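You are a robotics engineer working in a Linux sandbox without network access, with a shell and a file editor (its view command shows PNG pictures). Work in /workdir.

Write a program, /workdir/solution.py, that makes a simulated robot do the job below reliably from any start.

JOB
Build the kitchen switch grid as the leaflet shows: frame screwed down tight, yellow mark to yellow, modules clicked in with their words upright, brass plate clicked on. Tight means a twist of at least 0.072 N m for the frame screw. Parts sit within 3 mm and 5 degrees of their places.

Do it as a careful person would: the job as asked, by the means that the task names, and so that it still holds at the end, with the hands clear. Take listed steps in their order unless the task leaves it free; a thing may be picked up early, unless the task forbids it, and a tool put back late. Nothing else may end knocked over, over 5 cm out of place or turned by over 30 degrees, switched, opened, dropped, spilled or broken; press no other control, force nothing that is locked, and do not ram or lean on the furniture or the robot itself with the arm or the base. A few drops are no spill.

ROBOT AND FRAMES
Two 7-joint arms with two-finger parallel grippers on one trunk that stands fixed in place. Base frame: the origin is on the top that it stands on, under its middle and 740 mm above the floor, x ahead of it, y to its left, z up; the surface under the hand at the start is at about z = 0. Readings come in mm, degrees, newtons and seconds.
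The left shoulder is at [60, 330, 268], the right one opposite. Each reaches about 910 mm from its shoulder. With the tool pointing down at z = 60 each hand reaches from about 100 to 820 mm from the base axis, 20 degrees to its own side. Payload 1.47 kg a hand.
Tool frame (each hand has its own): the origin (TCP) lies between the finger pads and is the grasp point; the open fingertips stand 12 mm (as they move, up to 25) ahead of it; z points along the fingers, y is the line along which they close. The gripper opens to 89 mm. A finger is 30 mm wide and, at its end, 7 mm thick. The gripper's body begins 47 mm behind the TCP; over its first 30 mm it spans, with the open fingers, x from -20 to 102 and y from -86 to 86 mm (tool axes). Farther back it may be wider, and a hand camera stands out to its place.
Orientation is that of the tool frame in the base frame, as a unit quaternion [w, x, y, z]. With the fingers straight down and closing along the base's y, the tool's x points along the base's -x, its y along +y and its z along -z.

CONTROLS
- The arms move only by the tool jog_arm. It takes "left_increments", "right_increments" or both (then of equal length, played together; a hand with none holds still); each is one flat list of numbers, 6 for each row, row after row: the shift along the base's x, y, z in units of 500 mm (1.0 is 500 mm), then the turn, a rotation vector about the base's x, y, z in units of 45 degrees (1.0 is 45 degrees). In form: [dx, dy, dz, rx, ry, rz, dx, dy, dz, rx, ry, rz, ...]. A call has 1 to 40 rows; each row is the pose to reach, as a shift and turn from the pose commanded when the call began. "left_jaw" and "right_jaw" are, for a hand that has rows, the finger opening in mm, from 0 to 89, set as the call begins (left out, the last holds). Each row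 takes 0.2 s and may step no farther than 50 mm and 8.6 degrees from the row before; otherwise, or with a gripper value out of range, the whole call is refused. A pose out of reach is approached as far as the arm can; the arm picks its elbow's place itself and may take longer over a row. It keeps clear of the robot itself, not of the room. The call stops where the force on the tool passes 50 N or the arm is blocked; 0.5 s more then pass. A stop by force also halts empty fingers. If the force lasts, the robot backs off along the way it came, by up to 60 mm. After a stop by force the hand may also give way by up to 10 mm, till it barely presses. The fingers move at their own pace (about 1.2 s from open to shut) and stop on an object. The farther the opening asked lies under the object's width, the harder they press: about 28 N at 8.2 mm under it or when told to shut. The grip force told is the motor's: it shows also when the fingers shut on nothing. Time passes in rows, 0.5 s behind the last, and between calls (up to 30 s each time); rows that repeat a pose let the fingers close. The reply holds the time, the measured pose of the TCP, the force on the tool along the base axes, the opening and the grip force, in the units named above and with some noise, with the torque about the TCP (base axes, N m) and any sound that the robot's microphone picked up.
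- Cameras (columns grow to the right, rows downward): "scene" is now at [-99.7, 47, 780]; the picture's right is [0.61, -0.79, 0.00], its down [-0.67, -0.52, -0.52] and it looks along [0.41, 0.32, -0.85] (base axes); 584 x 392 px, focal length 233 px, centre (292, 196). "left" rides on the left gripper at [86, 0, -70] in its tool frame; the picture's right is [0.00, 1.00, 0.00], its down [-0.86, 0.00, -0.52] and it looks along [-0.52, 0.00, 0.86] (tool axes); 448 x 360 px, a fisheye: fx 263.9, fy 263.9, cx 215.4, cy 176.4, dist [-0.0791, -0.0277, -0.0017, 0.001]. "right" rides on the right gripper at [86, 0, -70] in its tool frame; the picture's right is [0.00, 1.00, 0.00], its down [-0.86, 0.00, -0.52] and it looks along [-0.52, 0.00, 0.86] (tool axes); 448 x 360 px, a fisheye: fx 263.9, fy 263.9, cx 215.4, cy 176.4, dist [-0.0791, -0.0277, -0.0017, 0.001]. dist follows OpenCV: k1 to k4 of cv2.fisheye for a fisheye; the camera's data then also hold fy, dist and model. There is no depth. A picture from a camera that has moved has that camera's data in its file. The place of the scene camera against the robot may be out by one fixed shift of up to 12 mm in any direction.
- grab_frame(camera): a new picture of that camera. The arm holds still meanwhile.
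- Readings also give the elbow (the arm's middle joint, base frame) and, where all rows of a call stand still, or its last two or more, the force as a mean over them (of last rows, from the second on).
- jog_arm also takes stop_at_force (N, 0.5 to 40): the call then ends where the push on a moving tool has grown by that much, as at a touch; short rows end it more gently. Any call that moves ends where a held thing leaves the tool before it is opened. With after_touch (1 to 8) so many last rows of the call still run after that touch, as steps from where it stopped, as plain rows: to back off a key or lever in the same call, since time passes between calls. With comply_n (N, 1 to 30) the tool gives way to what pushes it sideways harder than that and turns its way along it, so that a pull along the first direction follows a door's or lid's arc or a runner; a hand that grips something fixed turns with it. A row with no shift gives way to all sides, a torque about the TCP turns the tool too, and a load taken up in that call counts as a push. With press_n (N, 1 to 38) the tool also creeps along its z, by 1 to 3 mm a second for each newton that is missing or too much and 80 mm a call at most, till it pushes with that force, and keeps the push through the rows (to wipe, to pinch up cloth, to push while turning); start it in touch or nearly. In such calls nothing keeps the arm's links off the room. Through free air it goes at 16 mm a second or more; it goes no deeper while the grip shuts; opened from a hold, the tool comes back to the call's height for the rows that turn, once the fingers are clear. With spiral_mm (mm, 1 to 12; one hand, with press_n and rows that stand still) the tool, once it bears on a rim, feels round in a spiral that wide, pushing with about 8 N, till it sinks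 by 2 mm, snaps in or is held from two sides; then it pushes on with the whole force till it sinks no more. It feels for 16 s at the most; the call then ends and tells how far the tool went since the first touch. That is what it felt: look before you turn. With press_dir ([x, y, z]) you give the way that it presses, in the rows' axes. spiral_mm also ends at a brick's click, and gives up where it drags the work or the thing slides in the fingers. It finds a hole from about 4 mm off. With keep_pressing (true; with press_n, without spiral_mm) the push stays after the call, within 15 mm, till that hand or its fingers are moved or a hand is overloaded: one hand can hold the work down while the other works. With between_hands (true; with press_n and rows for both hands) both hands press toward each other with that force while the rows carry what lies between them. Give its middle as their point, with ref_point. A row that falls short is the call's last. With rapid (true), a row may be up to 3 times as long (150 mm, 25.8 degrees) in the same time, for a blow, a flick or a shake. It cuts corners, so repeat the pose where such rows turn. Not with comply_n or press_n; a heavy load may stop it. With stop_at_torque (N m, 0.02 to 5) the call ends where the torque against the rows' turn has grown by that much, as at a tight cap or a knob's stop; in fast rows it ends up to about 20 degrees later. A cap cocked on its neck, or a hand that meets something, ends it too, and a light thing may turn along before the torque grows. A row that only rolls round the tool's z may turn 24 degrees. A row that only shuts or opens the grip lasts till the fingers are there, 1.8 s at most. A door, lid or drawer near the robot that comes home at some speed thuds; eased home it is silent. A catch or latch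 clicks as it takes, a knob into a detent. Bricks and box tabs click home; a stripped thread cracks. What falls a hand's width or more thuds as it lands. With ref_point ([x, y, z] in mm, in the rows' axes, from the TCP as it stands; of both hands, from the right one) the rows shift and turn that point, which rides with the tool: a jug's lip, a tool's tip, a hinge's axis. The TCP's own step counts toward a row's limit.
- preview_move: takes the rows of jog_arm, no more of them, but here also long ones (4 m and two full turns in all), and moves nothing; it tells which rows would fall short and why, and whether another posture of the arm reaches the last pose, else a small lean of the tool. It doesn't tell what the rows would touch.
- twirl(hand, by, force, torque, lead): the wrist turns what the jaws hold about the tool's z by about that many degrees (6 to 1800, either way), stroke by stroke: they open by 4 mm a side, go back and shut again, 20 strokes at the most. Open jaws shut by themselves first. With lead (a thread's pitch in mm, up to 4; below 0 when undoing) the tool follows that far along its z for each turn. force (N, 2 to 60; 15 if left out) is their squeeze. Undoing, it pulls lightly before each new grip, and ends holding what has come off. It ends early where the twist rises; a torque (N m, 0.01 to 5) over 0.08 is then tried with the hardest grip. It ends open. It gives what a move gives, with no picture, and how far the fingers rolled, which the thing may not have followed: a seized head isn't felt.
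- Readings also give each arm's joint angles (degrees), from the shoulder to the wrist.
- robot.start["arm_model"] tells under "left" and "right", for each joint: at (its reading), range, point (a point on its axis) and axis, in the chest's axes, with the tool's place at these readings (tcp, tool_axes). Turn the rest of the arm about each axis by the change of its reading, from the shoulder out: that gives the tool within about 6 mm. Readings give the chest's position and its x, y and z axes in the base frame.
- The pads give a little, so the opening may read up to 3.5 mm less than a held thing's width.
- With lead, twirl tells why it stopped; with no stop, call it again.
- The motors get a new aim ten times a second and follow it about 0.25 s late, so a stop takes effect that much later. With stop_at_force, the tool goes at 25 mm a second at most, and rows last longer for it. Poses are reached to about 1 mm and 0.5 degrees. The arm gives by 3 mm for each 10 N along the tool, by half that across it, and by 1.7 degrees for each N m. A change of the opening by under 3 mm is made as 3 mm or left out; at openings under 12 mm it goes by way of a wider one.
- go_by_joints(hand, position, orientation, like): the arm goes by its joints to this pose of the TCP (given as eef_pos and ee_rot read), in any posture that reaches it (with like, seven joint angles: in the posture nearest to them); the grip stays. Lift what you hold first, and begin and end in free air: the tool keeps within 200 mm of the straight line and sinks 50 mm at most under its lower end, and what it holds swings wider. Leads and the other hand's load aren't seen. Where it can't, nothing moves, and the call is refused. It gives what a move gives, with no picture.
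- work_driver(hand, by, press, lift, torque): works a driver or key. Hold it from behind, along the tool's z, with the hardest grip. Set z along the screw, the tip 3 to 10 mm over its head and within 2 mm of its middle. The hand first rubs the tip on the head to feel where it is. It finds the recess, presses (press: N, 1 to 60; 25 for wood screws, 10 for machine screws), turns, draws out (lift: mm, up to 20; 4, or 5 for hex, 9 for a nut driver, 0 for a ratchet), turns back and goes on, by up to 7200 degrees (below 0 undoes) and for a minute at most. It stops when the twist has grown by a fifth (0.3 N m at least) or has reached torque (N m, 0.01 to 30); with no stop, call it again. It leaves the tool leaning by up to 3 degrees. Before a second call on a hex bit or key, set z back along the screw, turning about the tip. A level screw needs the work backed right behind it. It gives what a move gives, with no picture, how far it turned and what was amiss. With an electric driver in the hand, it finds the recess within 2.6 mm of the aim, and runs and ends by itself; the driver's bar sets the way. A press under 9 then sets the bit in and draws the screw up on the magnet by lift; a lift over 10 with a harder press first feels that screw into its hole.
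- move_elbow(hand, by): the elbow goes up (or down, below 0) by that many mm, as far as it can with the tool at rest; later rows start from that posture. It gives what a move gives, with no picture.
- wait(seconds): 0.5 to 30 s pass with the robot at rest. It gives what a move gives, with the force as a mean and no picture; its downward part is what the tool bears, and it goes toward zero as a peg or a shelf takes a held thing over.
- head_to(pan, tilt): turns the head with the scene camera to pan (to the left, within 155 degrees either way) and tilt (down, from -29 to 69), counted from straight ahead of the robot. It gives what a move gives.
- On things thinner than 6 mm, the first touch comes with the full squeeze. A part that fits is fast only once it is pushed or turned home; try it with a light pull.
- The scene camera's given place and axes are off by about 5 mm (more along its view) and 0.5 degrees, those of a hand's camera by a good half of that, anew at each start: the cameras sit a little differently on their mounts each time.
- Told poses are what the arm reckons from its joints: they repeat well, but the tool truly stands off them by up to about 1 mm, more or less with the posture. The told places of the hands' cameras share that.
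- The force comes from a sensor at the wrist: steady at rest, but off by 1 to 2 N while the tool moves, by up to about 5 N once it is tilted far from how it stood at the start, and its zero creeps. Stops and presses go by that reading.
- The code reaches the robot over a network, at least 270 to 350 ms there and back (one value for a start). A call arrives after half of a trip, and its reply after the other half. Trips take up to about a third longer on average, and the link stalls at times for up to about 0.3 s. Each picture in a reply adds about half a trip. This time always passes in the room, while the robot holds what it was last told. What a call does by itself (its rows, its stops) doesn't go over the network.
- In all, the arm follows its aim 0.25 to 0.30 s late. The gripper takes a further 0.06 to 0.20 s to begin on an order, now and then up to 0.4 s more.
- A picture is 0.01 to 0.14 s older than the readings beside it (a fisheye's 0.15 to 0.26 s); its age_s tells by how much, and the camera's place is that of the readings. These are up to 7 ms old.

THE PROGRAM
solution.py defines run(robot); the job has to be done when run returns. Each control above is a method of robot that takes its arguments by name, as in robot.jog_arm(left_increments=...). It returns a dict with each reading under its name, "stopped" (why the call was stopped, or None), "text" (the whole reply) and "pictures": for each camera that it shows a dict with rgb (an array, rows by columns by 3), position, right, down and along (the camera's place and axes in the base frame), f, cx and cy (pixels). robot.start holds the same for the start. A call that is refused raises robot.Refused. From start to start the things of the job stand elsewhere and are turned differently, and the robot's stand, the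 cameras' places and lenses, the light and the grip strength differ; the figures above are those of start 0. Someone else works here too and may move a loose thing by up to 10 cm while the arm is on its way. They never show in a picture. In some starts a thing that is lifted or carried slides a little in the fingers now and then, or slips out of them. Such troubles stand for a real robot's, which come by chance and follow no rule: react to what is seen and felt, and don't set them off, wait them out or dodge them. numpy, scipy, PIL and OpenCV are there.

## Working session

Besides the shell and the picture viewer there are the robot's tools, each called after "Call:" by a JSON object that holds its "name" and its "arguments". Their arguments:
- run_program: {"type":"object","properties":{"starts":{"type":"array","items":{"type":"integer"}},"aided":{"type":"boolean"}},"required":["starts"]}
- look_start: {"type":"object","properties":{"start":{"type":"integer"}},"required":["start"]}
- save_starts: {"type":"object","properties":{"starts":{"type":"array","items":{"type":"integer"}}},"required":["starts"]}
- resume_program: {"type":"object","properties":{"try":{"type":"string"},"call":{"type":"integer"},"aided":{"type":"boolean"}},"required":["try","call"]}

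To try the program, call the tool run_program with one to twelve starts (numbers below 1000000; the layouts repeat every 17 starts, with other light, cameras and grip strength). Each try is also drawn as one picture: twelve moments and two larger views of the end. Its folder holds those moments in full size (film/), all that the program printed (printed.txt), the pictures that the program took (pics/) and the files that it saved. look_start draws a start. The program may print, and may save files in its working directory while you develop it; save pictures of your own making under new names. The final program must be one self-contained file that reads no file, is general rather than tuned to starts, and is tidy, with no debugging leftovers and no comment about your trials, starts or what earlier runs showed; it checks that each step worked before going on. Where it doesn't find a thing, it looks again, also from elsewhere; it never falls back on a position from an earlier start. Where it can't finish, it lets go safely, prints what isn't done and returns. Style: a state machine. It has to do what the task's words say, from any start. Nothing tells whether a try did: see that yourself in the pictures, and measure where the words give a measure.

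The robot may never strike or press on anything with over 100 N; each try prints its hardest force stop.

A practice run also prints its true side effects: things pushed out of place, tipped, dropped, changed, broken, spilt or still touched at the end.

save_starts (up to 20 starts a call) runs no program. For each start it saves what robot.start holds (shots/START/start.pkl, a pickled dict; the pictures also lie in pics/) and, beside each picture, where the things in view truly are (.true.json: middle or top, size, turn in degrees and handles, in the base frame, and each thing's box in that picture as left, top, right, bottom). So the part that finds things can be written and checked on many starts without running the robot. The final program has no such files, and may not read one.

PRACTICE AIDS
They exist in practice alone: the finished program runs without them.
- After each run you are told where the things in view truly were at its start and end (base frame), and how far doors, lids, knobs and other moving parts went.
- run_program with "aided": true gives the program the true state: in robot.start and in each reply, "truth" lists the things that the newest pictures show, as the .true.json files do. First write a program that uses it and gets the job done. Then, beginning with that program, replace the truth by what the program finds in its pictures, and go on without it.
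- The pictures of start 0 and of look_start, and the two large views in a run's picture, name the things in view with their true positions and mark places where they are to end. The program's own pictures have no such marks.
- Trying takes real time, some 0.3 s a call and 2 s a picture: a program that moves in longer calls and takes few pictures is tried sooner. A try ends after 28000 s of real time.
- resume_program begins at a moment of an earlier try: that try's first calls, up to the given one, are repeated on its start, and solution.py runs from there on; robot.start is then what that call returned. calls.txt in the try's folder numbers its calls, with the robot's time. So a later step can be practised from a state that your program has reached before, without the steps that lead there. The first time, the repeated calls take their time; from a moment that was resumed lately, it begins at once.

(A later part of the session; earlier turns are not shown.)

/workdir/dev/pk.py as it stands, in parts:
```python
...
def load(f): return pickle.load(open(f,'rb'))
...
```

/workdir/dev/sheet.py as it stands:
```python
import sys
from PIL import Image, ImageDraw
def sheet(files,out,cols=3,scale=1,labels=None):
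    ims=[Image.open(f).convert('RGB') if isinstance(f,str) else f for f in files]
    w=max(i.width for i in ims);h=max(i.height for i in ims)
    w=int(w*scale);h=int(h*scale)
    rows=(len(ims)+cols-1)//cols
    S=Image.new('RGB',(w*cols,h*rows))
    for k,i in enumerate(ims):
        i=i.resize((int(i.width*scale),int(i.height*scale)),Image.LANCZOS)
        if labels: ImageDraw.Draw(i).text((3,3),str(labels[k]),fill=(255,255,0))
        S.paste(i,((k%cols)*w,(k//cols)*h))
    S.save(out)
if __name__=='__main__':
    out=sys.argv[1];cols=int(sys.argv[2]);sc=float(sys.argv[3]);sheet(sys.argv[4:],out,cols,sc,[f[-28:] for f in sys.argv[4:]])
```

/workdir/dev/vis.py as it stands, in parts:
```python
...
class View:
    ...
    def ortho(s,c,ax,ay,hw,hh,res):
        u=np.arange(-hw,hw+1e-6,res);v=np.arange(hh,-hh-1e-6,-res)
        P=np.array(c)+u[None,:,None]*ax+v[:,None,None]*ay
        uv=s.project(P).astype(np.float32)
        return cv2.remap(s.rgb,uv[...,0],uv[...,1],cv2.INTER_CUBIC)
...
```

```bash
cd /workdir && ls && ls dev runs shots && cat dev/base.py
```

```text
dev
pics
runs
shots
solution.py
start0
dev:
a.png
b.png
base.py
calL.npy
calR.npy
e1.py
e10.py
e2.py
e3.py
e4.py
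e5.py
e6.py
e7.py
e8.py
e9.py
flip.py
pk.py
sheet.py
t1.py
t2.py
t3.py
vis.py

runs:
002_start1
003_start1
004_start1
005_start1
006_start1
007_start1
008_start1
009_start1
010_start1
011_start1
012_start1
013_start1
014_start1
015_start1
016_start1
017_start1

shots:
0
1
10
11
12
13
14
15
16
2
3
4
5
6
7
8
9
import numpy as np, cv2, math, json
from scipy.spatial.transform import Rotation as Rot
def q2R(q): return Rot.from_quat([q[1],q[2],q[3],q[0]]).as_matrix()
def R2q(R):
    x,y,z,w=Rot.from_matrix(R).as_quat(); return [float(w),float(x),float(y),float(z)]
def rot(ax,deg): 
    ax=np.array(ax,float); return Rot.from_rotvec(ax/np.linalg.norm(ax)*np.radians(deg)).as_matrix()
X,Y,Z=np.eye(3)
DOWN=np.diag([-1.,1,-1])
def down(yaw=0,pitch=0): return rot(Z,yaw)@rot(Y,-pitch)@DOWN
CAMP=np.array([86,0,-70.]); CAMA=np.array([-.5175,0,.8557])
class B:
    def __init__(s,robot):
        s.r=robot; s.last=robot.start; s.n=0
        s.cmd={h:(np.array(robot.start[h+'_eef_pos']),q2R(robot.start[h+'_ee_rot'])) for h in('left','right')}
    def pose(s,h): return np.array(s.last[h+'_eef_pos']),q2R(s.last[h+'_ee_rot'])
    def call(s,name,**k):
        s.last=getattr(s.r,name)(**k); s.n+=1; return s.last
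    def sync(s,h): s.cmd[h]=s.pose(h)
    def move(s,h,p=None,R=None,jaw=None,step=40,astep=8,hold=0,show=False,**k):
        p0,R0=s.cmd[h]
        p=p0 if p is None else np.array(p,float); R=R0 if R is None else R
        d=p-p0; rv=np.degrees(Rot.from_matrix(R@R0.T).as_rotvec())
        n=max(1,int(np.ceil(max(np.linalg.norm(d)/step,np.linalg.norm(rv)/astep))))
        fr=[(i+1)/n for i in range(n)]+[1]*hold
        rows=[float(v) for f in fr for v in list(d*f/500)+list(rv*f/45)]
        a={h+'_increments':rows}
        if jaw is not None: a[h+'_jaw']=jaw
        r=s.call('jog_arm',**a,**k)
        pm,Rm=s.pose(h)
        s.cmd[h]=(p,R)
        err=np.linalg.norm(pm-p)
        if r['stopped'] or err>3 or 'press_n' in k: s.sync(h)
        print(s.n,'move',h,np.round(p,1),'->',pm,'ang',round(np.degrees(Rot.from_matrix(Rm@R.T).magnitude()),2),'F',r[h+'_force'],'w',r[h+'_grip_width'],r['stopped'],list(r['pictures']), r[h+'_joint angles'])
        if show: print(r['text'])
        return r
    def look(s,h,target,dist,yaw=0,pitch=0,**k):
        R=down(yaw,pitch); c=np.array(target)-R@CAMA*dist
        s.move(h,c-R@CAMP,R,**k)
        return s.grab(h)
    def grab(s,c):
        return s.call('grab_frame',camera=c)
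class Arm:
    def __init__(s,m,chest):
        s.at=np.array(m['at']);s.rng=np.array(m['range']);s.pt=np.array(m['point'])+chest
        s.ax=np.array(m['axis']);s.ax/=np.linalg.norm(s.ax,axis=1)[:,None]
        s.tcp=np.array(m['tcp'])+chest;s.R=Rot.from_matrix(np.array(m['tool_axes']).T).as_matrix()
    def fk(s,q):
        R=np.eye(3);t=np.zeros(3);P=[];A=[]
        for i in range(7):
            P.append(R@s.pt[i]+t);A.append(R@s.ax[i])
            Ri=cv2.Rodrigues(s.ax[i]*np.radians(q[i]-s.at[i]))[0]
            t=t+R@(s.pt[i]-Ri@s.pt[i]);R=R@Ri
        return R@s.tcp+t,R@s.R,np.array(P),np.array(A)
    def ik(s,p,R,q0,it=60):
        q=np.array(q0,float)
        for k in range(it):
            pp,RR,P,A=s.fk(q)
            e=np.r_[p-pp,200*cv2.Rodrigues(R@RR.T)[0].ravel()]
            J=np.vstack([np.cross(A,pp-P).T,200*A.T])
            Ji=J.T@np.linalg.inv(J@J.T+100*np.eye(6))
            g=-np.radians(q)*np.array([0,0,1,0,.3,0,0])*(.5 if k<it-15 else 0)
            dq=np.degrees(Ji@e+(np.eye(7)-Ji@J)@g)
            dq*=min(1,20/max(1e-9,np.abs(dq).max()))
            q+=dq
            for j in (0,2,4,6): q[j]=(q[j]+180)%360-180
            q[[1,3,5]]=np.clip(q[[1,3,5]],s.rng[[1,3,5],0]+2,s.rng[[1,3,5],1]-2)
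        return q,np.linalg.norm(e)
def arms(start): return {h:Arm(start['arm_model'][h],np.array(start['chest position'])) for h in('left','right')}
def goj(b,h,p,R,like=None):
    A=arms(b.r.start)[h]
    if like is None:
        az=np.degrees(np.arctan2(p[1]-A.pt[0][1],p[0]-A.pt[0][0]))*A.ax[0][2]
        like,e=A.ik(np.array(p,float),R,[az,0,0,110,0,70,0])
    try:
        r=b.call('go_by_joints',hand=h,position=[float(v) for v in p],orientation=R2q(R),like=[float(v) for v in like])
    except b.r.Refused as ex:
        print('REFUSED',h,p,np.round(like),ex); return None
    b.sync(h)
    print(b.n,'goj',h,np.round(p,1),r[h+'_eef_pos'],'like',np.round(like),'got',np.round(r[h+'_joint angles']),r['stopped'],r['t'])
    return r
def _call(s,name,**k):
    r=getattr(s.r,name)(**k); s.n+=1
    if 'left_eef_pos' in r: s.last=r
    return r
B.call=_call
def _grab(s,c,tag=None):
    r=s.call('grab_frame',camera=c); p=r['pictures'][c]
    import pickle
    d=dict(p); d['read']={k:v for k,v in s.last.items() if k not in('pictures','text','truth','arm_model')}; d['truth']=r.get('truth'); d['cam']=c
    name=f'{s.n:03d}_{tag or c}'
    pickle.dump(d,open(name+'.pkl','wb'))
    return r
B.grab=_grab
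def lookj(b,h,target,dist,yaw=0,pitch=0,tag=None):
    R=down(yaw,pitch); c=np.array(target)-R@CAMA*dist
    if goj(b,h,c-R@CAMP,R): return b.grab(h,tag)
def snd(r):
    return [l for l in r['text'].split('\n') if not l.startswith(('left_','right_','chest','head','t:','left joints','right joints'))]
def _move(s,h,p=None,R=None,jaw=None,step=40,astep=8,hold=0,d=None,tag='',**k):
    p0,R0=s.cmd[h]
    p=p0 if p is None else np.array(p,float); R=R0 if R is None else R
    if d is not None: p=p+np.array(d,float)
    d=p-p0; rv=np.degrees(Rot.from_matrix(R@R0.T).as_rotvec())
    n=min(40-hold,max(1,int(np.ceil(max(np.linalg.norm(d)/step,np.linalg.norm(rv)/astep)))))
    fr=[(i+1)/n for i in range(n)]+[1]*hold
    a={h+'_increments':[float(v) for f in fr for v in list(d*f/500)+list(rv*f/45)]}
    if jaw is not None: a[h+'_jaw']=jaw
    r=s.call('jog_arm',**a,**k)
    pm,Rm=s.pose(h); s.cmd[h]=(p,R)
    if r['stopped'] or np.linalg.norm(pm-p)>3 or 'press_n' in k: s.cmd[h]=(pm,R)
    rep(s,h,tag,r,np.round(pm-p,1))
    return r
def rep(s,h,tag,r,e=''):
    print(s.n,tag,h[0],r[h+'_eef_pos'],e,'F',r[h+'_force'],'T',r[h+'_ft_torque'],'w',r[h+'_grip_width'],r[h+'_gripper_force'],(r['stopped'] or '')[:70],[x for x in snd(r) if x!=r['stopped']] or '')
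B.move=_move
def truth(b,name):
    r=b.call('grab_frame',camera='scene')
    for t in r['truth']:
        if name in t['name']: print('   TRUE',t['name'],t['centre'],t['yaw'],t['tilt'],t['foot_top_z'])
def exact(b,h,p,R=None,tol=.25,n=3,**k):
    p=np.array(p,float); b.move(h,p,R,**k)
    for i in range(n):
        e=p-b.pose(h)[0]
        if np.linalg.norm(e)<tol: break
        b.move(h,d=e,tag='fix')
def fr(z,x):
    z=np.array(z,float);x=np.array(x,float);z/=np.linalg.norm(z);x/=np.linalg.norm(x);return np.c_[x,np.cross(z,x),z]
```

```bash
cd /workdir && cat dev/vis.py && cat dev/t3.py && cat dev/pk.py
```

```text
import sys; sys.path.insert(0,'/workdir/dev')
from base import *
from pk import load
import glob
from scipy.optimize import least_squares
from scipy.ndimage import map_coordinates
from PIL import Image
from sheet import sheet
class View:
    def __init__(s,p,cal=None):
        s.p=p;s.rgb=p['rgb'];s.pos0=np.array(p['position'],float)
        s.R0=Rot.from_matrix(np.array([p['right'],p['down'],p['along']],float).T).as_matrix()
        s.f=p['f'];s.c=np.array([p['cx'],p['cy']]);s.k=p.get('dist');s.setcal(np.zeros(6) if cal is None else cal)
        s.img=cv2.GaussianBlur(s.rgb.astype(np.float32),(0,0),.6)
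    def setcal(s,c):
        s.pos=s.pos0+s.R0@c[:3];s.R=s.R0@cv2.Rodrigues(np.radians(c[3:6]))[0]
        s.cc=s.c+(c[6:8] if len(c)>6 else 0); s.ff=s.f+(c[8] if len(c)>8 else 0)
    def project(s,P):
        q=(np.asarray(P,float)-s.pos)@s.R
        if s.k is None: return q[...,:2]/q[...,2:]*s.ff+s.cc
        r=np.hypot(q[...,0],q[...,1])+1e-9;t=np.arctan2(r,q[...,2]);t2=t*t;k=s.k
        d=t*(1+t2*(k[0]+t2*(k[1]+t2*(k[2]+t2*k[3]))))
        return q[...,:2]*(d/r)[...,None]*s.ff+s.cc
    def rays(s,uv):
        m=(np.asarray(uv,float)-s.cc)/s.ff
        if s.k is None: d=np.concatenate([m,np.ones_like(m[...,:1])],-1)
        else:
            r=np.hypot(m[...,0],m[...,1])+1e-9;k=s.k;T=np.linspace(0,1.3,400);t2=T*T
            t=np.interp(r,T*(1+t2*(k[0]+t2*(k[1]+t2*(k[2]+t2*k[3])))),T)
            d=np.concatenate([m*(np.sin(t)/r)[...,None],np.cos(t)[...,None]],-1)
        return d@s.R.T
    def plane(s,uv,z):
        d=s.rays(uv);return s.pos+d*((z-s.pos[2])/d[...,2])[...,None]
    def ortho(s,c,ax,ay,hw,hh,res):
        u=np.arange(-hw,hw+1e-6,res);v=np.arange(hh,-hh-1e-6,-res)
        P=np.array(c)+u[None,:,None]*ax+v[:,None,None]*ay
        uv=s.project(P).astype(np.float32)
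        return cv2.remap(s.rgb,uv[...,0],uv[...,1],cv2.INTER_CUBIC)
def sample(img,uv):
    sh=uv.shape[:-1];m=uv.reshape(-1,1,2).astype(np.float32)
    o=[cv2.remap(img,m[i:i+30000],None,cv2.INTER_LINEAR,borderMode=cv2.BORDER_REPLICATE) for i in range(0,len(m),30000)]
    return np.concatenate(o).reshape(*sh,-1)
def segs(S,n):
    S=np.array(S,float);P=[];T=[]
    for (a,b),k in zip(S,n):
        t=(np.arange(k)+1)/(k+1);P.append(a+(b-a)*t[:,None]);T.append(np.tile((b-a)/np.linalg.norm(b-a),(k,1)))
    return np.vstack(P),np.vstack(T)
def rect(x0,x1,y0,y1,z):
    c=[(x0,y0,z),(x1,y0,z),(x1,y1,z),(x0,y1,z)];return [(c[i],c[(i+1)%4]) for i in range(4)]
def circ(x,y,z,r,n=12):
    a=np.arange(n)*2*np.pi/n
    return np.c_[x+r*np.cos(a),y+r*np.sin(a),z+0*a],np.c_[-np.sin(a),np.cos(a),0*a]
def search(v,P,T,rad):
    uv=v.project(P);t=v.project(P+T*.5)-uv;t/=np.linalg.norm(t,axis=1)[:,None]+1e-9;n=np.c_[-t[:,1],t[:,0]]
    o=np.arange(-rad-1,rad+1.01,.25)
    g=uv[:,None,None]+o[None,:,None,None]*n[:,None,None]+np.array([-1,0,1])[None,None,:,None]*t[:,None,None]
    pr=np.sqrt(sample(v.img,g).mean(2)+8)
    G=np.linalg.norm(pr[:,4:]-pr[:,:-4],axis=2);oo=o[2:-2]
    pk=(G[:,1:-1]>=G[:,:-2])&(G[:,1:-1]>=G[:,2:])
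    sc=np.where(pk,G[:,1:-1]*np.exp(-.5*(oo[1:-1]/rad*1.3)**2),0);i=sc.argmax(1)+1;r=np.arange(len(P))
    a,b,c=G[r,i-1],G[r,i],G[r,i+1];d=oo[i]+.125*(a-c)/np.minimum(a-2*b+c,-1e-6)
    ok=(sc.max(1)>.35)&(pr.min((1,2))>0)&(uv[:,0]>10)&(uv[:,0]<437)&(uv[:,1]>4)&(uv[:,1]<300)
    return uv+n*d[:,None],n,ok
def draw(v,P,sc=3,crop=None,pts=None):
    im=cv2.resize(v.rgb,None,fx=sc,fy=sc,interpolation=cv2.INTER_CUBIC)
    for u in v.project(P): cv2.circle(im,tuple(np.int32((u+.5)*sc*16-8)),16,(0,255,0),-1,cv2.LINE_AA,4)
    if crop is not None:
        u=v.project(P);lo=np.maximum((u.min(0)-crop)*sc,0).astype(int);hi=((u.max(0)+crop)*sc).astype(int);im=im[lo[1]:hi[1],lo[0]:hi[0]]
    return Image.fromarray(im).rotate(180)
def bundle(V,model,x0,free,rads=(8,5,3,2,2),calfree=6,cal0=None,prior=.02):
    """model(dict)->list of (P,T) ; x0 dict"""
    x=dict(x0);cal=np.zeros(9) if cal0 is None else cal0.copy()
    for rad in rads:
        obs=[]
        for v in V:
            v.setcal(cal);P,T=model(x,v);obs.append(search(v,P,T,rad))
        def res(p):
            y=dict(x);y.update(zip(free,p));c=cal.copy();c[:calfree]=p[len(free):];r=[]
            for v,(uv,n,ok) in zip(V,obs):
                v.setcal(c);r.append(((v.project(model(y,v)[0])-uv)*n).sum(1)[ok])
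            return np.concatenate(r+[c[:calfree]*prior])
        o=least_squares(res,[x[k] for k in free]+list(cal[:calfree]),loss='cauchy',f_scale=max(.3,rad/6))
        x.update(zip(free,o.x));cal[:calfree]=o.x[len(free):]
    for v in V: v.setcal(cal)
    print({k:round(float(x[k]),2) for k in free},'cal',np.round(cal,2),'med',np.median(abs(o.fun)).round(3),'inl',(abs(o.fun)<.7).mean().round(2))
    return x,cal
def place(P,T,x,y,yaw):
    R=rot(Z,yaw);return P@R.T+[x,y,0],T@R.T
from vis import *
V=[View(load(f)) for f in sorted(glob.glob('../runs/004_start1/*box.pkl'))]
def box(m,v):
    a=m['a'];i=m['i']
    S=rect(-a,a,-a,a,m['z'])+rect(m['bx0'],m['bx1'],m['by0'],m['by1'],m['bz'])
    P,T=segs(S,[14]*8);L=[(P,T)]
    for s in(-1,1):
        L.append(circ(s*m['hx'],0,m['lz'],2.,8))
    return place(np.vstack([l[0] for l in L]),np.vstack([l[1] for l in L]),m['x'],m['y'],m['yaw'])
x0=dict(x=339.5,y=50.6,yaw=-90,a=67.3,i=67,z=58,bx0=-118,bx1=121,by0=-101,by1=107,bz=18,hx=56,lz=50)
x,cal=bundle(V,box,x0,['x','y','bx0','bx1','by0','by1','bz','lz','a','hx'],(5,3,2,1.5,1.5),cal0=np.load('calR.npy'))
np.save('calR.npy',cal)
def module(m,v):
    B=[(m['bw'],m['bl'],m['b0'],0),(m['fw'],m['fl'],0,m['ft']),(m['hw'],m['hl'],m['ft'],m['ht'])]
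    a=np.radians(m['yaw']);t=np.radians(m['tilt'])
    ez=np.array([np.cos(a)*np.cos(t),np.sin(a)*np.cos(t),np.sin(t)]);ey=np.array([-np.sin(a),np.cos(a),0]);ex=np.cross(ey,ez)
    R=np.c_[ex,ey,ez];o=np.array([m['x'],m['y'],m['z']])
    S=[]
    for w,l,z0,z1 in B:
        r0=rect(-w,w,-l,l,z0);r1=rect(-w,w,-l,l,z1);S+=r0+r1+[(p[0],q[0]) for p,q in zip(r0,r1)]
    P,T=segs(S,[6]*len(S))
    if not hasattr(v,'vis'):
        c=(v.pos-o)@R;D=c-P;D/=np.linalg.norm(D,axis=1)[:,None];vis=np.ones(len(P),bool)
        for w,l,z0,z1 in B:
            lo=np.array([-w,-l,z0])+.15;hi=np.array([w,l,z1])-.15;t0=(lo-P)/D;t1=(hi-P)/D
            vis&=~(np.minimum(t0,t1).max(1)<np.maximum(t0,t1).min(1))|(np.maximum(t0,t1).min(1)<0)
        v.vis=vis
    return P[v.vis]@R.T+o,T[v.vis]@R.T
V=[View(load(f),cal) for f in sorted(glob.glob('../runs/004_start1/*oven.pkl'))]
m=dict(x=354,y=-154,z=13,yaw=-14,tilt=7,bw=10.3,bl=17.8,b0=-22,fw=13,fl=21,ft=2.4,hw=11.3,hl=15.8,ht=12)
m,_=bundle(V,module,m,['x','y','z','yaw','tilt'],(6,4,3),calfree=0,cal0=cal)
for v in V: del v.vis
m,_=bundle(V,module,m,list(m),(2.5,2,1.5,1.5),calfree=0,cal0=cal)
ims=[draw(v,module(m,v)[0],4,12) for v in V]
for f in sorted(glob.glob('../runs/004_start1/*screw.pkl')):
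    ims.append(Image.fromarray(View(load(f),cal).ortho([501,34,3.5],-Y,X,20,20,.1)))
ims.append(Image.fromarray(View(load('../runs/005_start1/047_side.pkl'),cal).ortho([517,-137,3.5],-Y,X,20,20,.1)))
sheet(ims,'a.png',4)
import pickle,glob,sys,numpy as np,cv2
sys.path.insert(0,'/workdir/dev')
from sheet import sheet
from PIL import Image
def load(f): return pickle.load(open(f,'rb'))
def show(files,out='/workdir/dev/a.png',cols=3,sc=1.4,crop=None):
    ims=[]
    for f in files:
        d=load(f); im=Image.fromarray(d['rgb'])
        if 'dist' in d: im=im.rotate(180)
        if crop: im=im.crop(crop)
        ims.append(im)
    sheet(ims,out,cols,sc,[f.split('/')[-1] for f in files])
if __name__=='__main__':
    a=sys.argv[1:]; crop=None
    if a[2].startswith('c='): crop=tuple(map(int,a.pop(2)[2:].split(',')))
    show(a[2:],cols=int(a[0]),sc=float(a[1]),crop=crop)
```

View /workdir/start0/pics/000_scene.png

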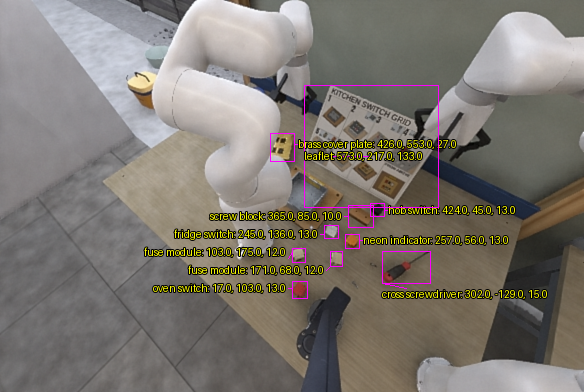

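```bash
cd /workdir && cat dev/sheet.py; ls shots/1 shots/1/pics; cat shots/1/pics/*scene.true.json | head -c 5000; echo; cat dev/e10.py; cat dev/e6.py dev/e8.py; nproc; free -g
```

```text
import sys
from PIL import Image, ImageDraw
def sheet(files,out,cols=3,scale=1,labels=None):
    ims=[Image.open(f).convert('RGB') if isinstance(f,str) else f for f in files]
    w=max(i.width for i in ims);h=max(i.height for i in ims)
    w=int(w*scale);h=int(h*scale)
    rows=(len(ims)+cols-1)//cols
    S=Image.new('RGB',(w*cols,h*rows))
    for k,i in enumerate(ims):
        i=i.resize((int(i.width*scale),int(i.height*scale)),Image.LANCZOS)
        if labels: ImageDraw.Draw(i).text((3,3),str(labels[k]),fill=(255,255,0))
        S.paste(i,((k%cols)*w,(k//cols)*h))
    S.save(out)
if __name__=='__main__':
    out=sys.argv[1];cols=int(sys.argv[2]);sc=float(sys.argv[3]);sheet(sys.argv[4:],out,cols,sc,[f[-28:] for f in sys.argv[4:]])
shots/1:
pics
start.pkl

shots/1/pics:
000_left.json
000_left.png
000_left.true.json
000_right.json
000_right.png
000_right.true.json
000_scene.json
000_scene.png
000_scene.true.json
{"time_s": 0.0, "things": [{"name": "grid frame", "centre": [241.0, 287.0, 28.0], "size": [146.0, 146.0, 12.0], "yaw": -120.0, "tilt": 0, "foot_top_z": [22.0, 34.0], "box": [196, 170, 261, 228]}, {"name": "frame screw", "centre": [501.0, 34.0, 3.0], "size": [9.0, 9.0, 24.0], "yaw": -77.0, "tilt": 83, "foot_top_z": [-4.0, 10.0]}, {"name": "frame screw", "centre": [517.0, -137.0, 3.0], "size": [9.0, 9.0, 24.0], "yaw": 74.0, "tilt": 83, "foot_top_z": [-4.0, 10.0]}, {"name": "oven switch", "centre": [350.0, -153.0, 13.0], "size": [26.0, 42.0, 38.0], "yaw": 166.0, "tilt": 83, "foot_top_z": [-3.0, 28.0], "box": [363, 186, 378, 201]}, {"name": "hob switch", "centre": [193.0, -143.0,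 13.0], "size": [26.0, 42.0, 38.0], "yaw": 61.0, "tilt": 83, "foot_top_z": [-3.0, 28.0], "box": [355, 229, 372, 246]}, {"name": "fridge switch", "centre": [274.0, -203.0, 13.0], "size": [26.0, 42.0, 38.0], "yaw": 59.0, "tilt": 83, "foot_top_z": [-3.0, 28.0], "box": [376, 208, 393, 224]}, {"name": "neon indicator", "centre": [124.0, -232.0, 13.0], "size": [26.0, 42.0, 38.0], "yaw": -4.0, "tilt": 83, "foot_top_z": [-3.0, 28.0], "box": [386, 258, 404, 274]}, {"name": "fuse module", "centre": [146.0, 70.0, 12.0], "size": [26.0, 42.0, 36.0], "yaw": 107.0, "tilt": 83, "foot_top_z": [-3.0, 28.0], "box": [284, 232, 298, 248]}, {"name": "fuse module", "centre": [163.0, 138.0, 12.0], "size": [26.0, 42.0, 36.0], "yaw": -167.0, "tilt": 83, "foot_top_z": [-3.0, 28.0], "box": [263, 225, 277, 238]}, {"name": "brass cover plate", "centre": [505.0, 286.0, 27.0], "size": [146.0, 146.0, 9.0], "yaw": -80.0, "tilt": 0, "foot_top_z": [22.0, 31.0], "box": [228, 118, 271, 151]}, {"name": "batten rest", "centre": [505.0, 286.0, 11.0], "size": [114.0, 110.0, 22.0], "yaw": -80.0, "tilt": 0, "foot_top_z": [0.0, 22.0], "box": [237, 125, 263, 144]}, {"name": "screw block", "centre": [415.0, -165.0, 10.0], "size": [80.0, 44.0, 20.0], "yaw": -90.0, "tilt": 0, "foot_top_z": [0.0, 20.0], "box": [362, 168, 388, 186]}, {"name": "batten rest", "centre": [241.0, 287.0, 11.0], "size": [114.0, 110.0, 22.0], "yaw": -120.0, "tilt": 0, "foot_top_z": [0.0, 22.0], "box": [209, 181, 248, 216]}, {"name": "leaflet", "centre": [655.0, -104.0, 133.0], "size": [420.0, 193.0, 265.0], "yaw": -91.0, "tilt": 0, "foot_top_z": [0.0, 265.0], "box": [302, 39, 431, 151]}, {"name": "cross screwdriver", "centre": [266.0, -390.0, 15.0], "size": [204.0, 34.0, 31.0], "yaw": 17.0, "tilt": 0, "foot_top_z": [0.0, 31.0], "handles": [[212.0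, -406.0, 15.0]], "box": [435, 200, 468, 263]}]}
def run(robot):
    b=B(robot);h='left'
    import io,contextlib
    def yaw():
        for c in ('right','left'):
            r=b.call('grab_frame',camera=c)
            for t in r['truth']:
                if t['name']=='frame screw' and t['tilt']<20: return t['yaw']
    b.move(h,d=[-2.9,-1.2,-1])
    b.move(h,d=[0,0,-14],step=1,stop_at_force=3,tag='touch')
    b.move(h,hold=3,press_n=10,keep_pressing=True,tag='press')
    off=np.array([2.9,1.2,-177.])
    for i in range(22):
        a=-10
        rows=[v for k in (1,2,3,4,4,4) for v in (0,0,0,0,0,a*k/4/45)]
        r=b.call('jog_arm',left_increments=rows,press_n=10,keep_pressing=True,ref_point=list(off))
        off=rot(Z,a)@off
        print((i+1)*a,'Tz',r['left_ft_torque'][2],'F',r['left_force'],'z',r['left_eef_pos'][2],yaw(),snd(r))
def run(robot):
    b=B(robot);h='left'
    r=b.move(h,hold=2,press_n=3,spiral_mm=3,tag='spiral');b.grab('right','side');truth(b,'frame screw')
    for i in range(4):
        r=b.call('twirl',hand=h,by=1080,force=15,lead=.7);rep(b,h,'twirl',r);b.grab('right','side');truth(b,'frame screw')
        if r['stopped']: break
def run(robot):
    b=B(robot)
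    H=np.array([300,-20,270.])
    RA=rot(X,-4.3)@fr([0,1,-1],[0,-1,-1]);RB=fr([0,-1,-1],[0,1,-1])
    goj(b,'right',H-RA@[0,0,14.5],RA)
    goj(b,'left',H-RB[:,2]*130,RB)
    b.move('left',jaw=55,hold=4)
    b.move('left',H-RB[:,2]*(22+24),step=5,stop_at_force=4)
    b.move('left',jaw=0,hold=5,tag='Bgrip')
    b.move('right',jaw=55,hold=4,tag='Aopen')
    b.move('right',d=-RA[:,2]*140)
    h='left'
    hole=np.array([340,-6,0])
    goj(b,h,hole+[0,0,290],down(-90))
    goj(b,'right',[340,-190,130],rot(X,30)@down(90));b.move('right',jaw=89,hold=4)
    b.move(h,hole+[0,0,250],hold=2);b.grab(h,'B');b.grab('right','side');truth(b,'driver')
2
               total        used        free      shared  buff/cache   available
Mem:               3           0           3           0           0           3
Swap:              0           0           0
```

```bash
cd /workdir/dev && cat > t4.py <<'E'
from vis import *
import pickle
ims=[];lab=[]
for s in range(17):
    st=pickle.load(open(f'../shots/{s}/start.pkl','rb'))
    best=None
    for c in ('scene','left','right'):
        T=json.load(open(f'../shots/{s}/pics/000_{c}.true.json'))['things']
        L=[t for t in T if t['name']=='leaflet']
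        if L and c=='scene':
            t=L[0];v=View(st['pictures'][c]);a=np.radians(t['yaw'])
            ax=np.array([np.cos(a),np.sin(a),0]);ay=np.array([-np.sin(a),np.cos(a),0])
            up=ay*193+Z*265;up/=np.linalg.norm(up)
            ims.append(Image.fromarray(v.ortho(t['centre'],ax,up,220,170,1.)));lab.append(s)
sheet(ims,'a.png',4,1,lab)
E
python3 t4.py; ls ../runs/003_start1 ../runs/004_start1 ../runs/015_start1; cat ../runs/015_start1/calls.txt | tail -5 | cut -c1-200; cat ../runs/005_start1/calls.txt | cut -c1-100 | tail -30
```

```text
../runs/003_start1:
calls.txt
film
film.png
pics
printed.txt
solution.py

../runs/004_start1:
003_box.pkl
005_box.pkl
007_box.pkl
009_box.pkl
011_box.pkl
013_box.pkl
015_oven.pkl
017_oven.pkl
019_oven.pkl
021_oven.pkl
023_oven.pkl
025_screw.pkl
027_screw.pkl
030_frame.pkl
032_frame.pkl
034_frame.pkl
036_plate.pkl
038_plate.pkl
040_plate.pkl
042_plate.pkl
046_fing.pkl
047_own.pkl
049_fing.pkl
050_own.pkl
052_fing.pkl
053_own.pkl
054_scene.pkl
calls.txt
film
film.png
pics
printed.txt
solution.py

../runs/015_start1:
012_B.pkl
013_side.pkl
calls.txt
film
film.png
pics
printed.txt
solution.py
110 342.4 s jog_arm
111 343.9 s jog_arm
112 344.2 s grab_frame
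113 344.7 s grab_frame
114 345.2 s grab_frame
18 41.4 s jog_arm
19 44.0 s jog_arm
20 45.0 s jog_arm
21 47.1 s jog_arm
22 49.6 s jog_arm
23 50.8 s jog_arm
24 52.6 s jog_arm
25 56.5 s go_by_joints
26 59.1 s jog_arm
27 60.4 s jog_arm
28 62.9 s jog_arm
29 65.5 s jog_arm
30 65.9 s grab_frame
31 67.7 s jog_arm
32 68.1 s grab_frame
33 68.6 s grab_frame
34 71.0 s jog_arm
35 71.4 s grab_frame
36 71.9 s grab_frame
37 74.1 s go_by_joints
38 74.5 s grab_frame
39 75.9 s jog_arm
40 79.4 s jog_arm
41 79.8 s grab_frame
42 80.2 s grab_frame
43 82.7 s jog_arm
44 84.0 s jog_arm
45 84.4 s grab_frame
46 84.9 s grab_frame
47 85.4 s grab_frame
```

View /workdir/dev/a.png

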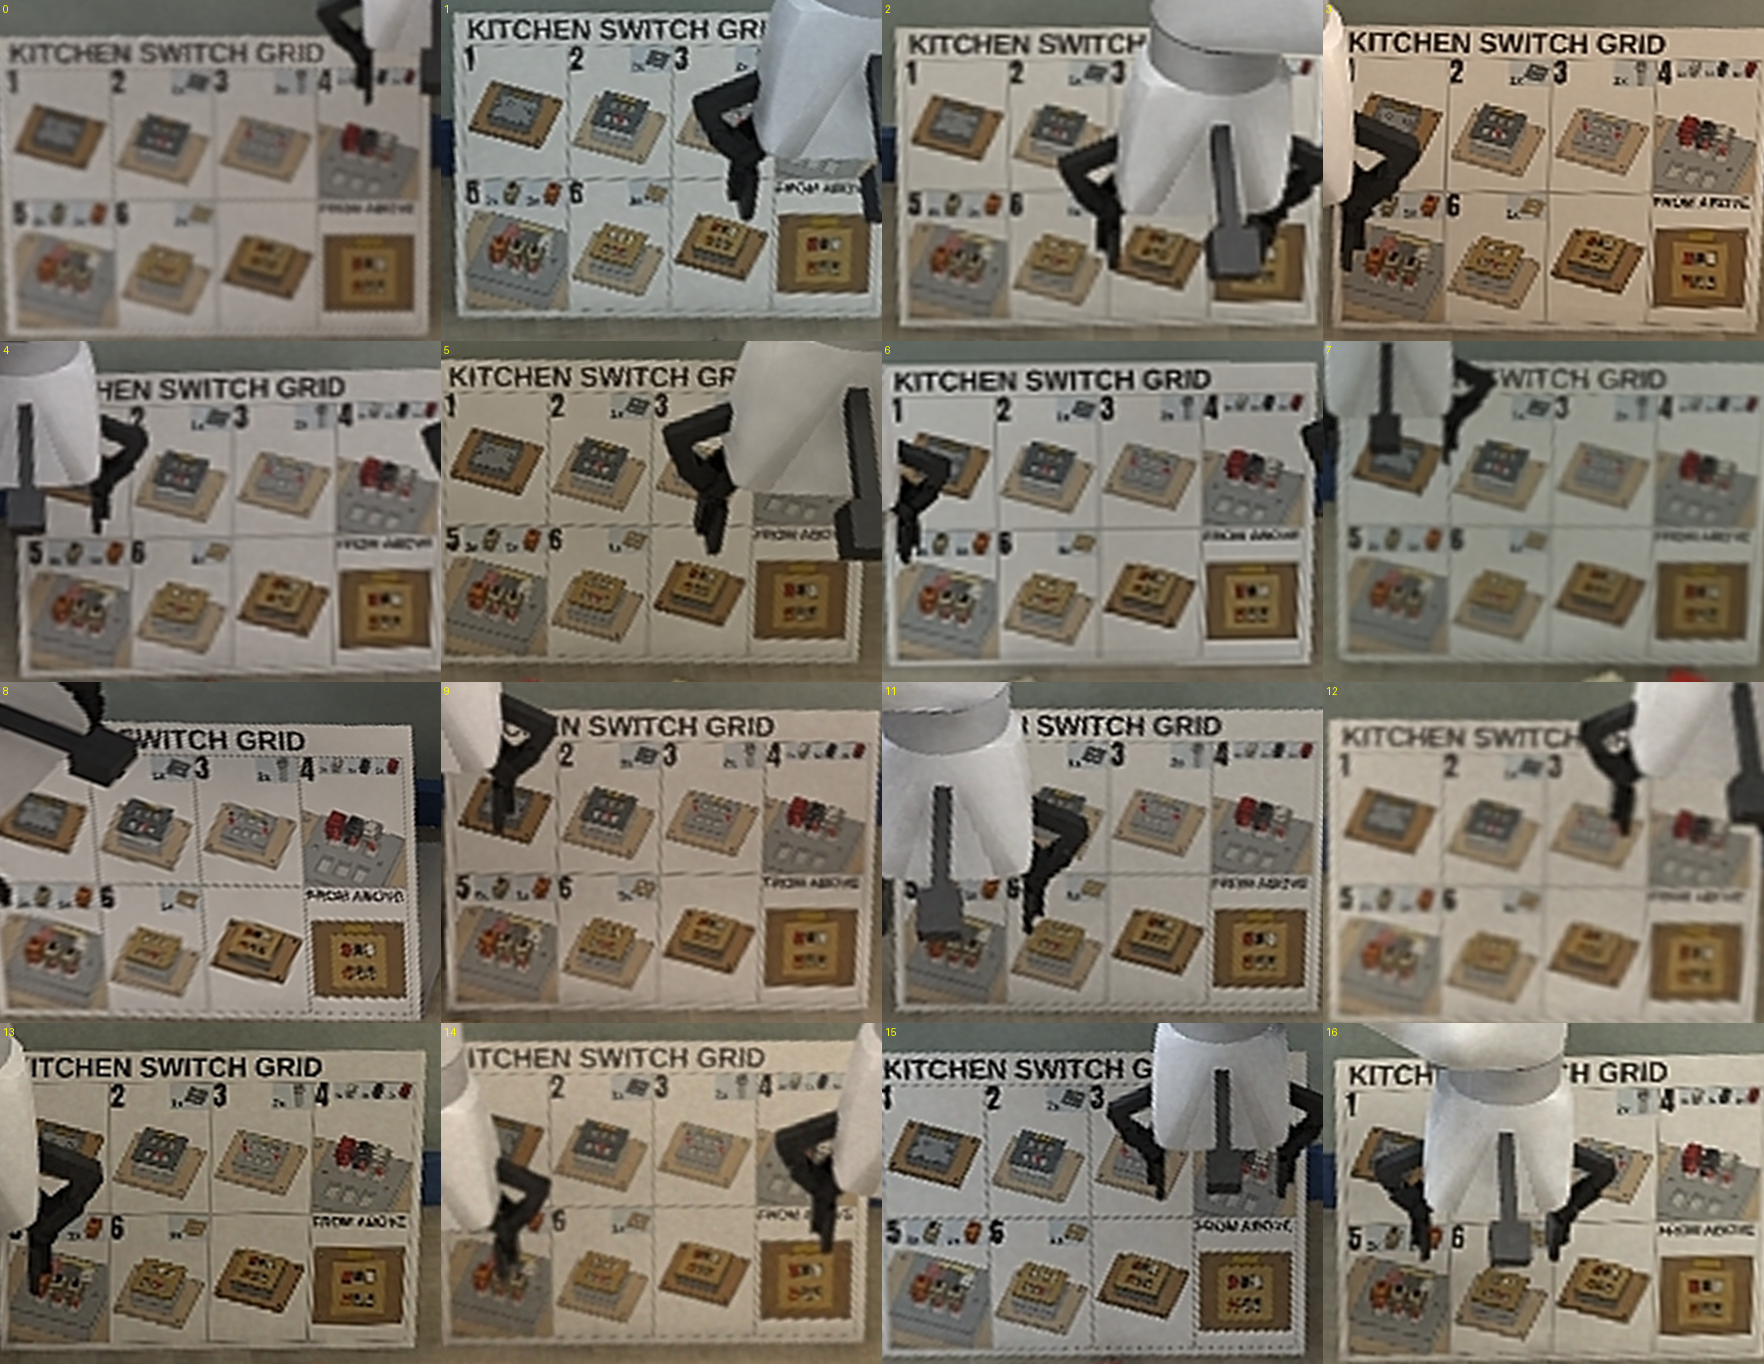

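```bash
cd /workdir/dev && python3 pk.py 3 1.4 ../runs/004_start1/*oven.pkl ../runs/005_start1/047_side.pkl; cat e3.py e4.py e7.py; tail -3 ../runs/014_start1/calls.txt; ls ../runs/01[0-4]*
```

```text
def run(robot):
    b=B(robot)
    goj(b,'right',[430,-290,120],down(60))
    b.move('right',[430,-290,32])
    for w in (89,60,45,34,20,5,0):
        b.move('right',[430,-290,30],jaw=w,hold=5)
        b.move('right',d=[0,0,-25],step=1,stop_at_force=3,tag='touch%d'%w)
        b.move('right',d=[0,0,3])
    b.move('right',[430,-290,200],jaw=89)
    h='left'
    F=rot(Z,-120);c=np.array([241.2,287,34])
    g=c+F[:,1]*30
    goj(b,h,g+[0,0,100],down(150))
    b.move(h,jaw=50,hold=4)
    b.move(h,g+[0,0,30])
    b.move(h,g+[0,0,22-8],step=2,stop_at_force=5,tag='in')
    b.move(h,jaw=0,hold=5,tag='grip');b.grab(h,'held')
    b.move(h,d=[0,0,100]);b.grab(h,'held');truth(b,'grid')
    g=np.array([370,50,0.])
    b.move(h,g+[0,0,140],down(180));b.grab(h,'held');truth(b,'grid')
    goj(b,'right',[340,-150,130],rot(X,30)@down(90));b.grab('right','side')
    b.move(h,g+[0,0,92])
    b.move(h,g+[0,0,65],step=1,stop_at_force=6,tag='seat');b.grab('right','side');truth(b,'grid')
    b.move(h,jaw=50,hold=4)
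    b.move(h,d=[0,0,80]);b.grab(h,'placed');truth(b,'grid');b.grab('right','side')
def run(robot):
    b=B(robot)
    goj(b,'left',[330,300,300],down(60))
    a=rot(Z,32)@X;c=np.array([500.2,33.8,0])
    g=c-9*a
    b.move('right',d=[0,0,80])
    goj(b,'right',g+[0,0,150],down(32))
    b.move('right',g+[0,0,50],jaw=16,hold=2);b.grab('right','pre')
    b.move('right',g+[0,0,28])
    b.move('right',g+[0,0,20],step=1,stop_at_force=2,tag='touch')
    b.move('right',d=[0,0,.5]);b.grab('right','pre')
    b.move('right',jaw=0,hold=5,tag='grip');b.grab('right','held')
    b.move('right',d=[0,0,130]);b.grab('right','held')
    H=np.array([300,-20,220.])
    RA=fr([0,1,-1],[0,-1,-1]);RB=fr([0,-1,-1],[0,1,-1])
    # H = underside of head
    goj(b,'right',H-RA@[-17,0,20.5],RA);b.grab('right','held')
    goj(b,'left',H-RB[:,2]*70,RB)
    b.move('left',jaw=22,hold=4);b.grab('left','B');b.grab('right','A')
    exact(b,'left',H-RB[:,2]*34);b.grab('left','B');b.grab('right','A')
    exact(b,'left',H-RB[:,2]*24.3);b.grab('left','B');b.grab('right','A')
    b.move('left',jaw=0,hold=5,tag='Bgrip');b.grab('left','B')
    b.move('right',jaw=20,hold=4,tag='Aopen')
    b.move('right',d=-RA[:,2]*25);b.grab('left','B');b.grab('right','A');truth(b,'frame screw')
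def run(robot):
    b=B(robot);h='left'
    import io,contextlib
    def yaw():
        for c in ('left','right'):
            r=b.call('grab_frame',camera=c)
            for t in r['truth']:
                if t['name']=='frame screw' and t['tilt']<20: return t['yaw'],t['centre'][2]
    def turn(a,**k):
        with contextlib.redirect_stdout(io.StringIO()): r=b.move(h,R=rot(Z,a)@b.cmd[h][1],astep=2,**k)
        R=b.pose(h)[1]
        print('turn',a,'hand',round(np.degrees(np.arctan2(R[1,0],R[0,0]))),r[h+'_ft_torque'][2],r[h+'_force'][2],r[h+'_grip_width'],r[h+'_eef_pos'][2],yaw(),snd(r))
        b.sync(h)
    print(yaw())
    b.move(h,jaw=0,hold=5);print(yaw())
    for i in range(5): turn(-10)
    turn(-40,stop_at_torque=.08)
    r=b.call('twirl',hand=h,by=180,force=60,torque=.1,lead=.7);rep(b,h,'twirl',r);print(yaw())
    r=b.call('twirl',hand=h,by=180,force=60,torque=.1);rep(b,h,'twirl',r);print(yaw())
    b.sync(h)
    b.move(h,jaw=0,hold=5);print(yaw())
    for i in range(4): turn(6)
142 471.9 s jog_arm
143 472.2 s grab_frame
144 478.2 s jog_arm
../runs/010_start1:
calls.txt
film
film.png
printed.txt
solution.py

../runs/011_start1:
calls.txt
film
film.png
printed.txt
solution.py

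../runs/012_start1:
calls.txt
film
film.png
pics
printed.txt
solution.py

../runs/013_start1:
005_drv.pkl
007_drv.pkl
010_pre.pkl
013_held.pkl
017_held.pkl
020_B.pkl
023_B.pkl
026_B.pkl
027_A.pkl
034_B.pkl
035_side.pkl
calls.txt
film
film.png
pics
printed.txt
solution.py

../runs/014_start1:
003_B.pkl
004_side.pkl
009_side.pkl
016_side.pkl
022_side.pkl
calls.txt
film
film.png
pics
printed.txt
solution.py
```

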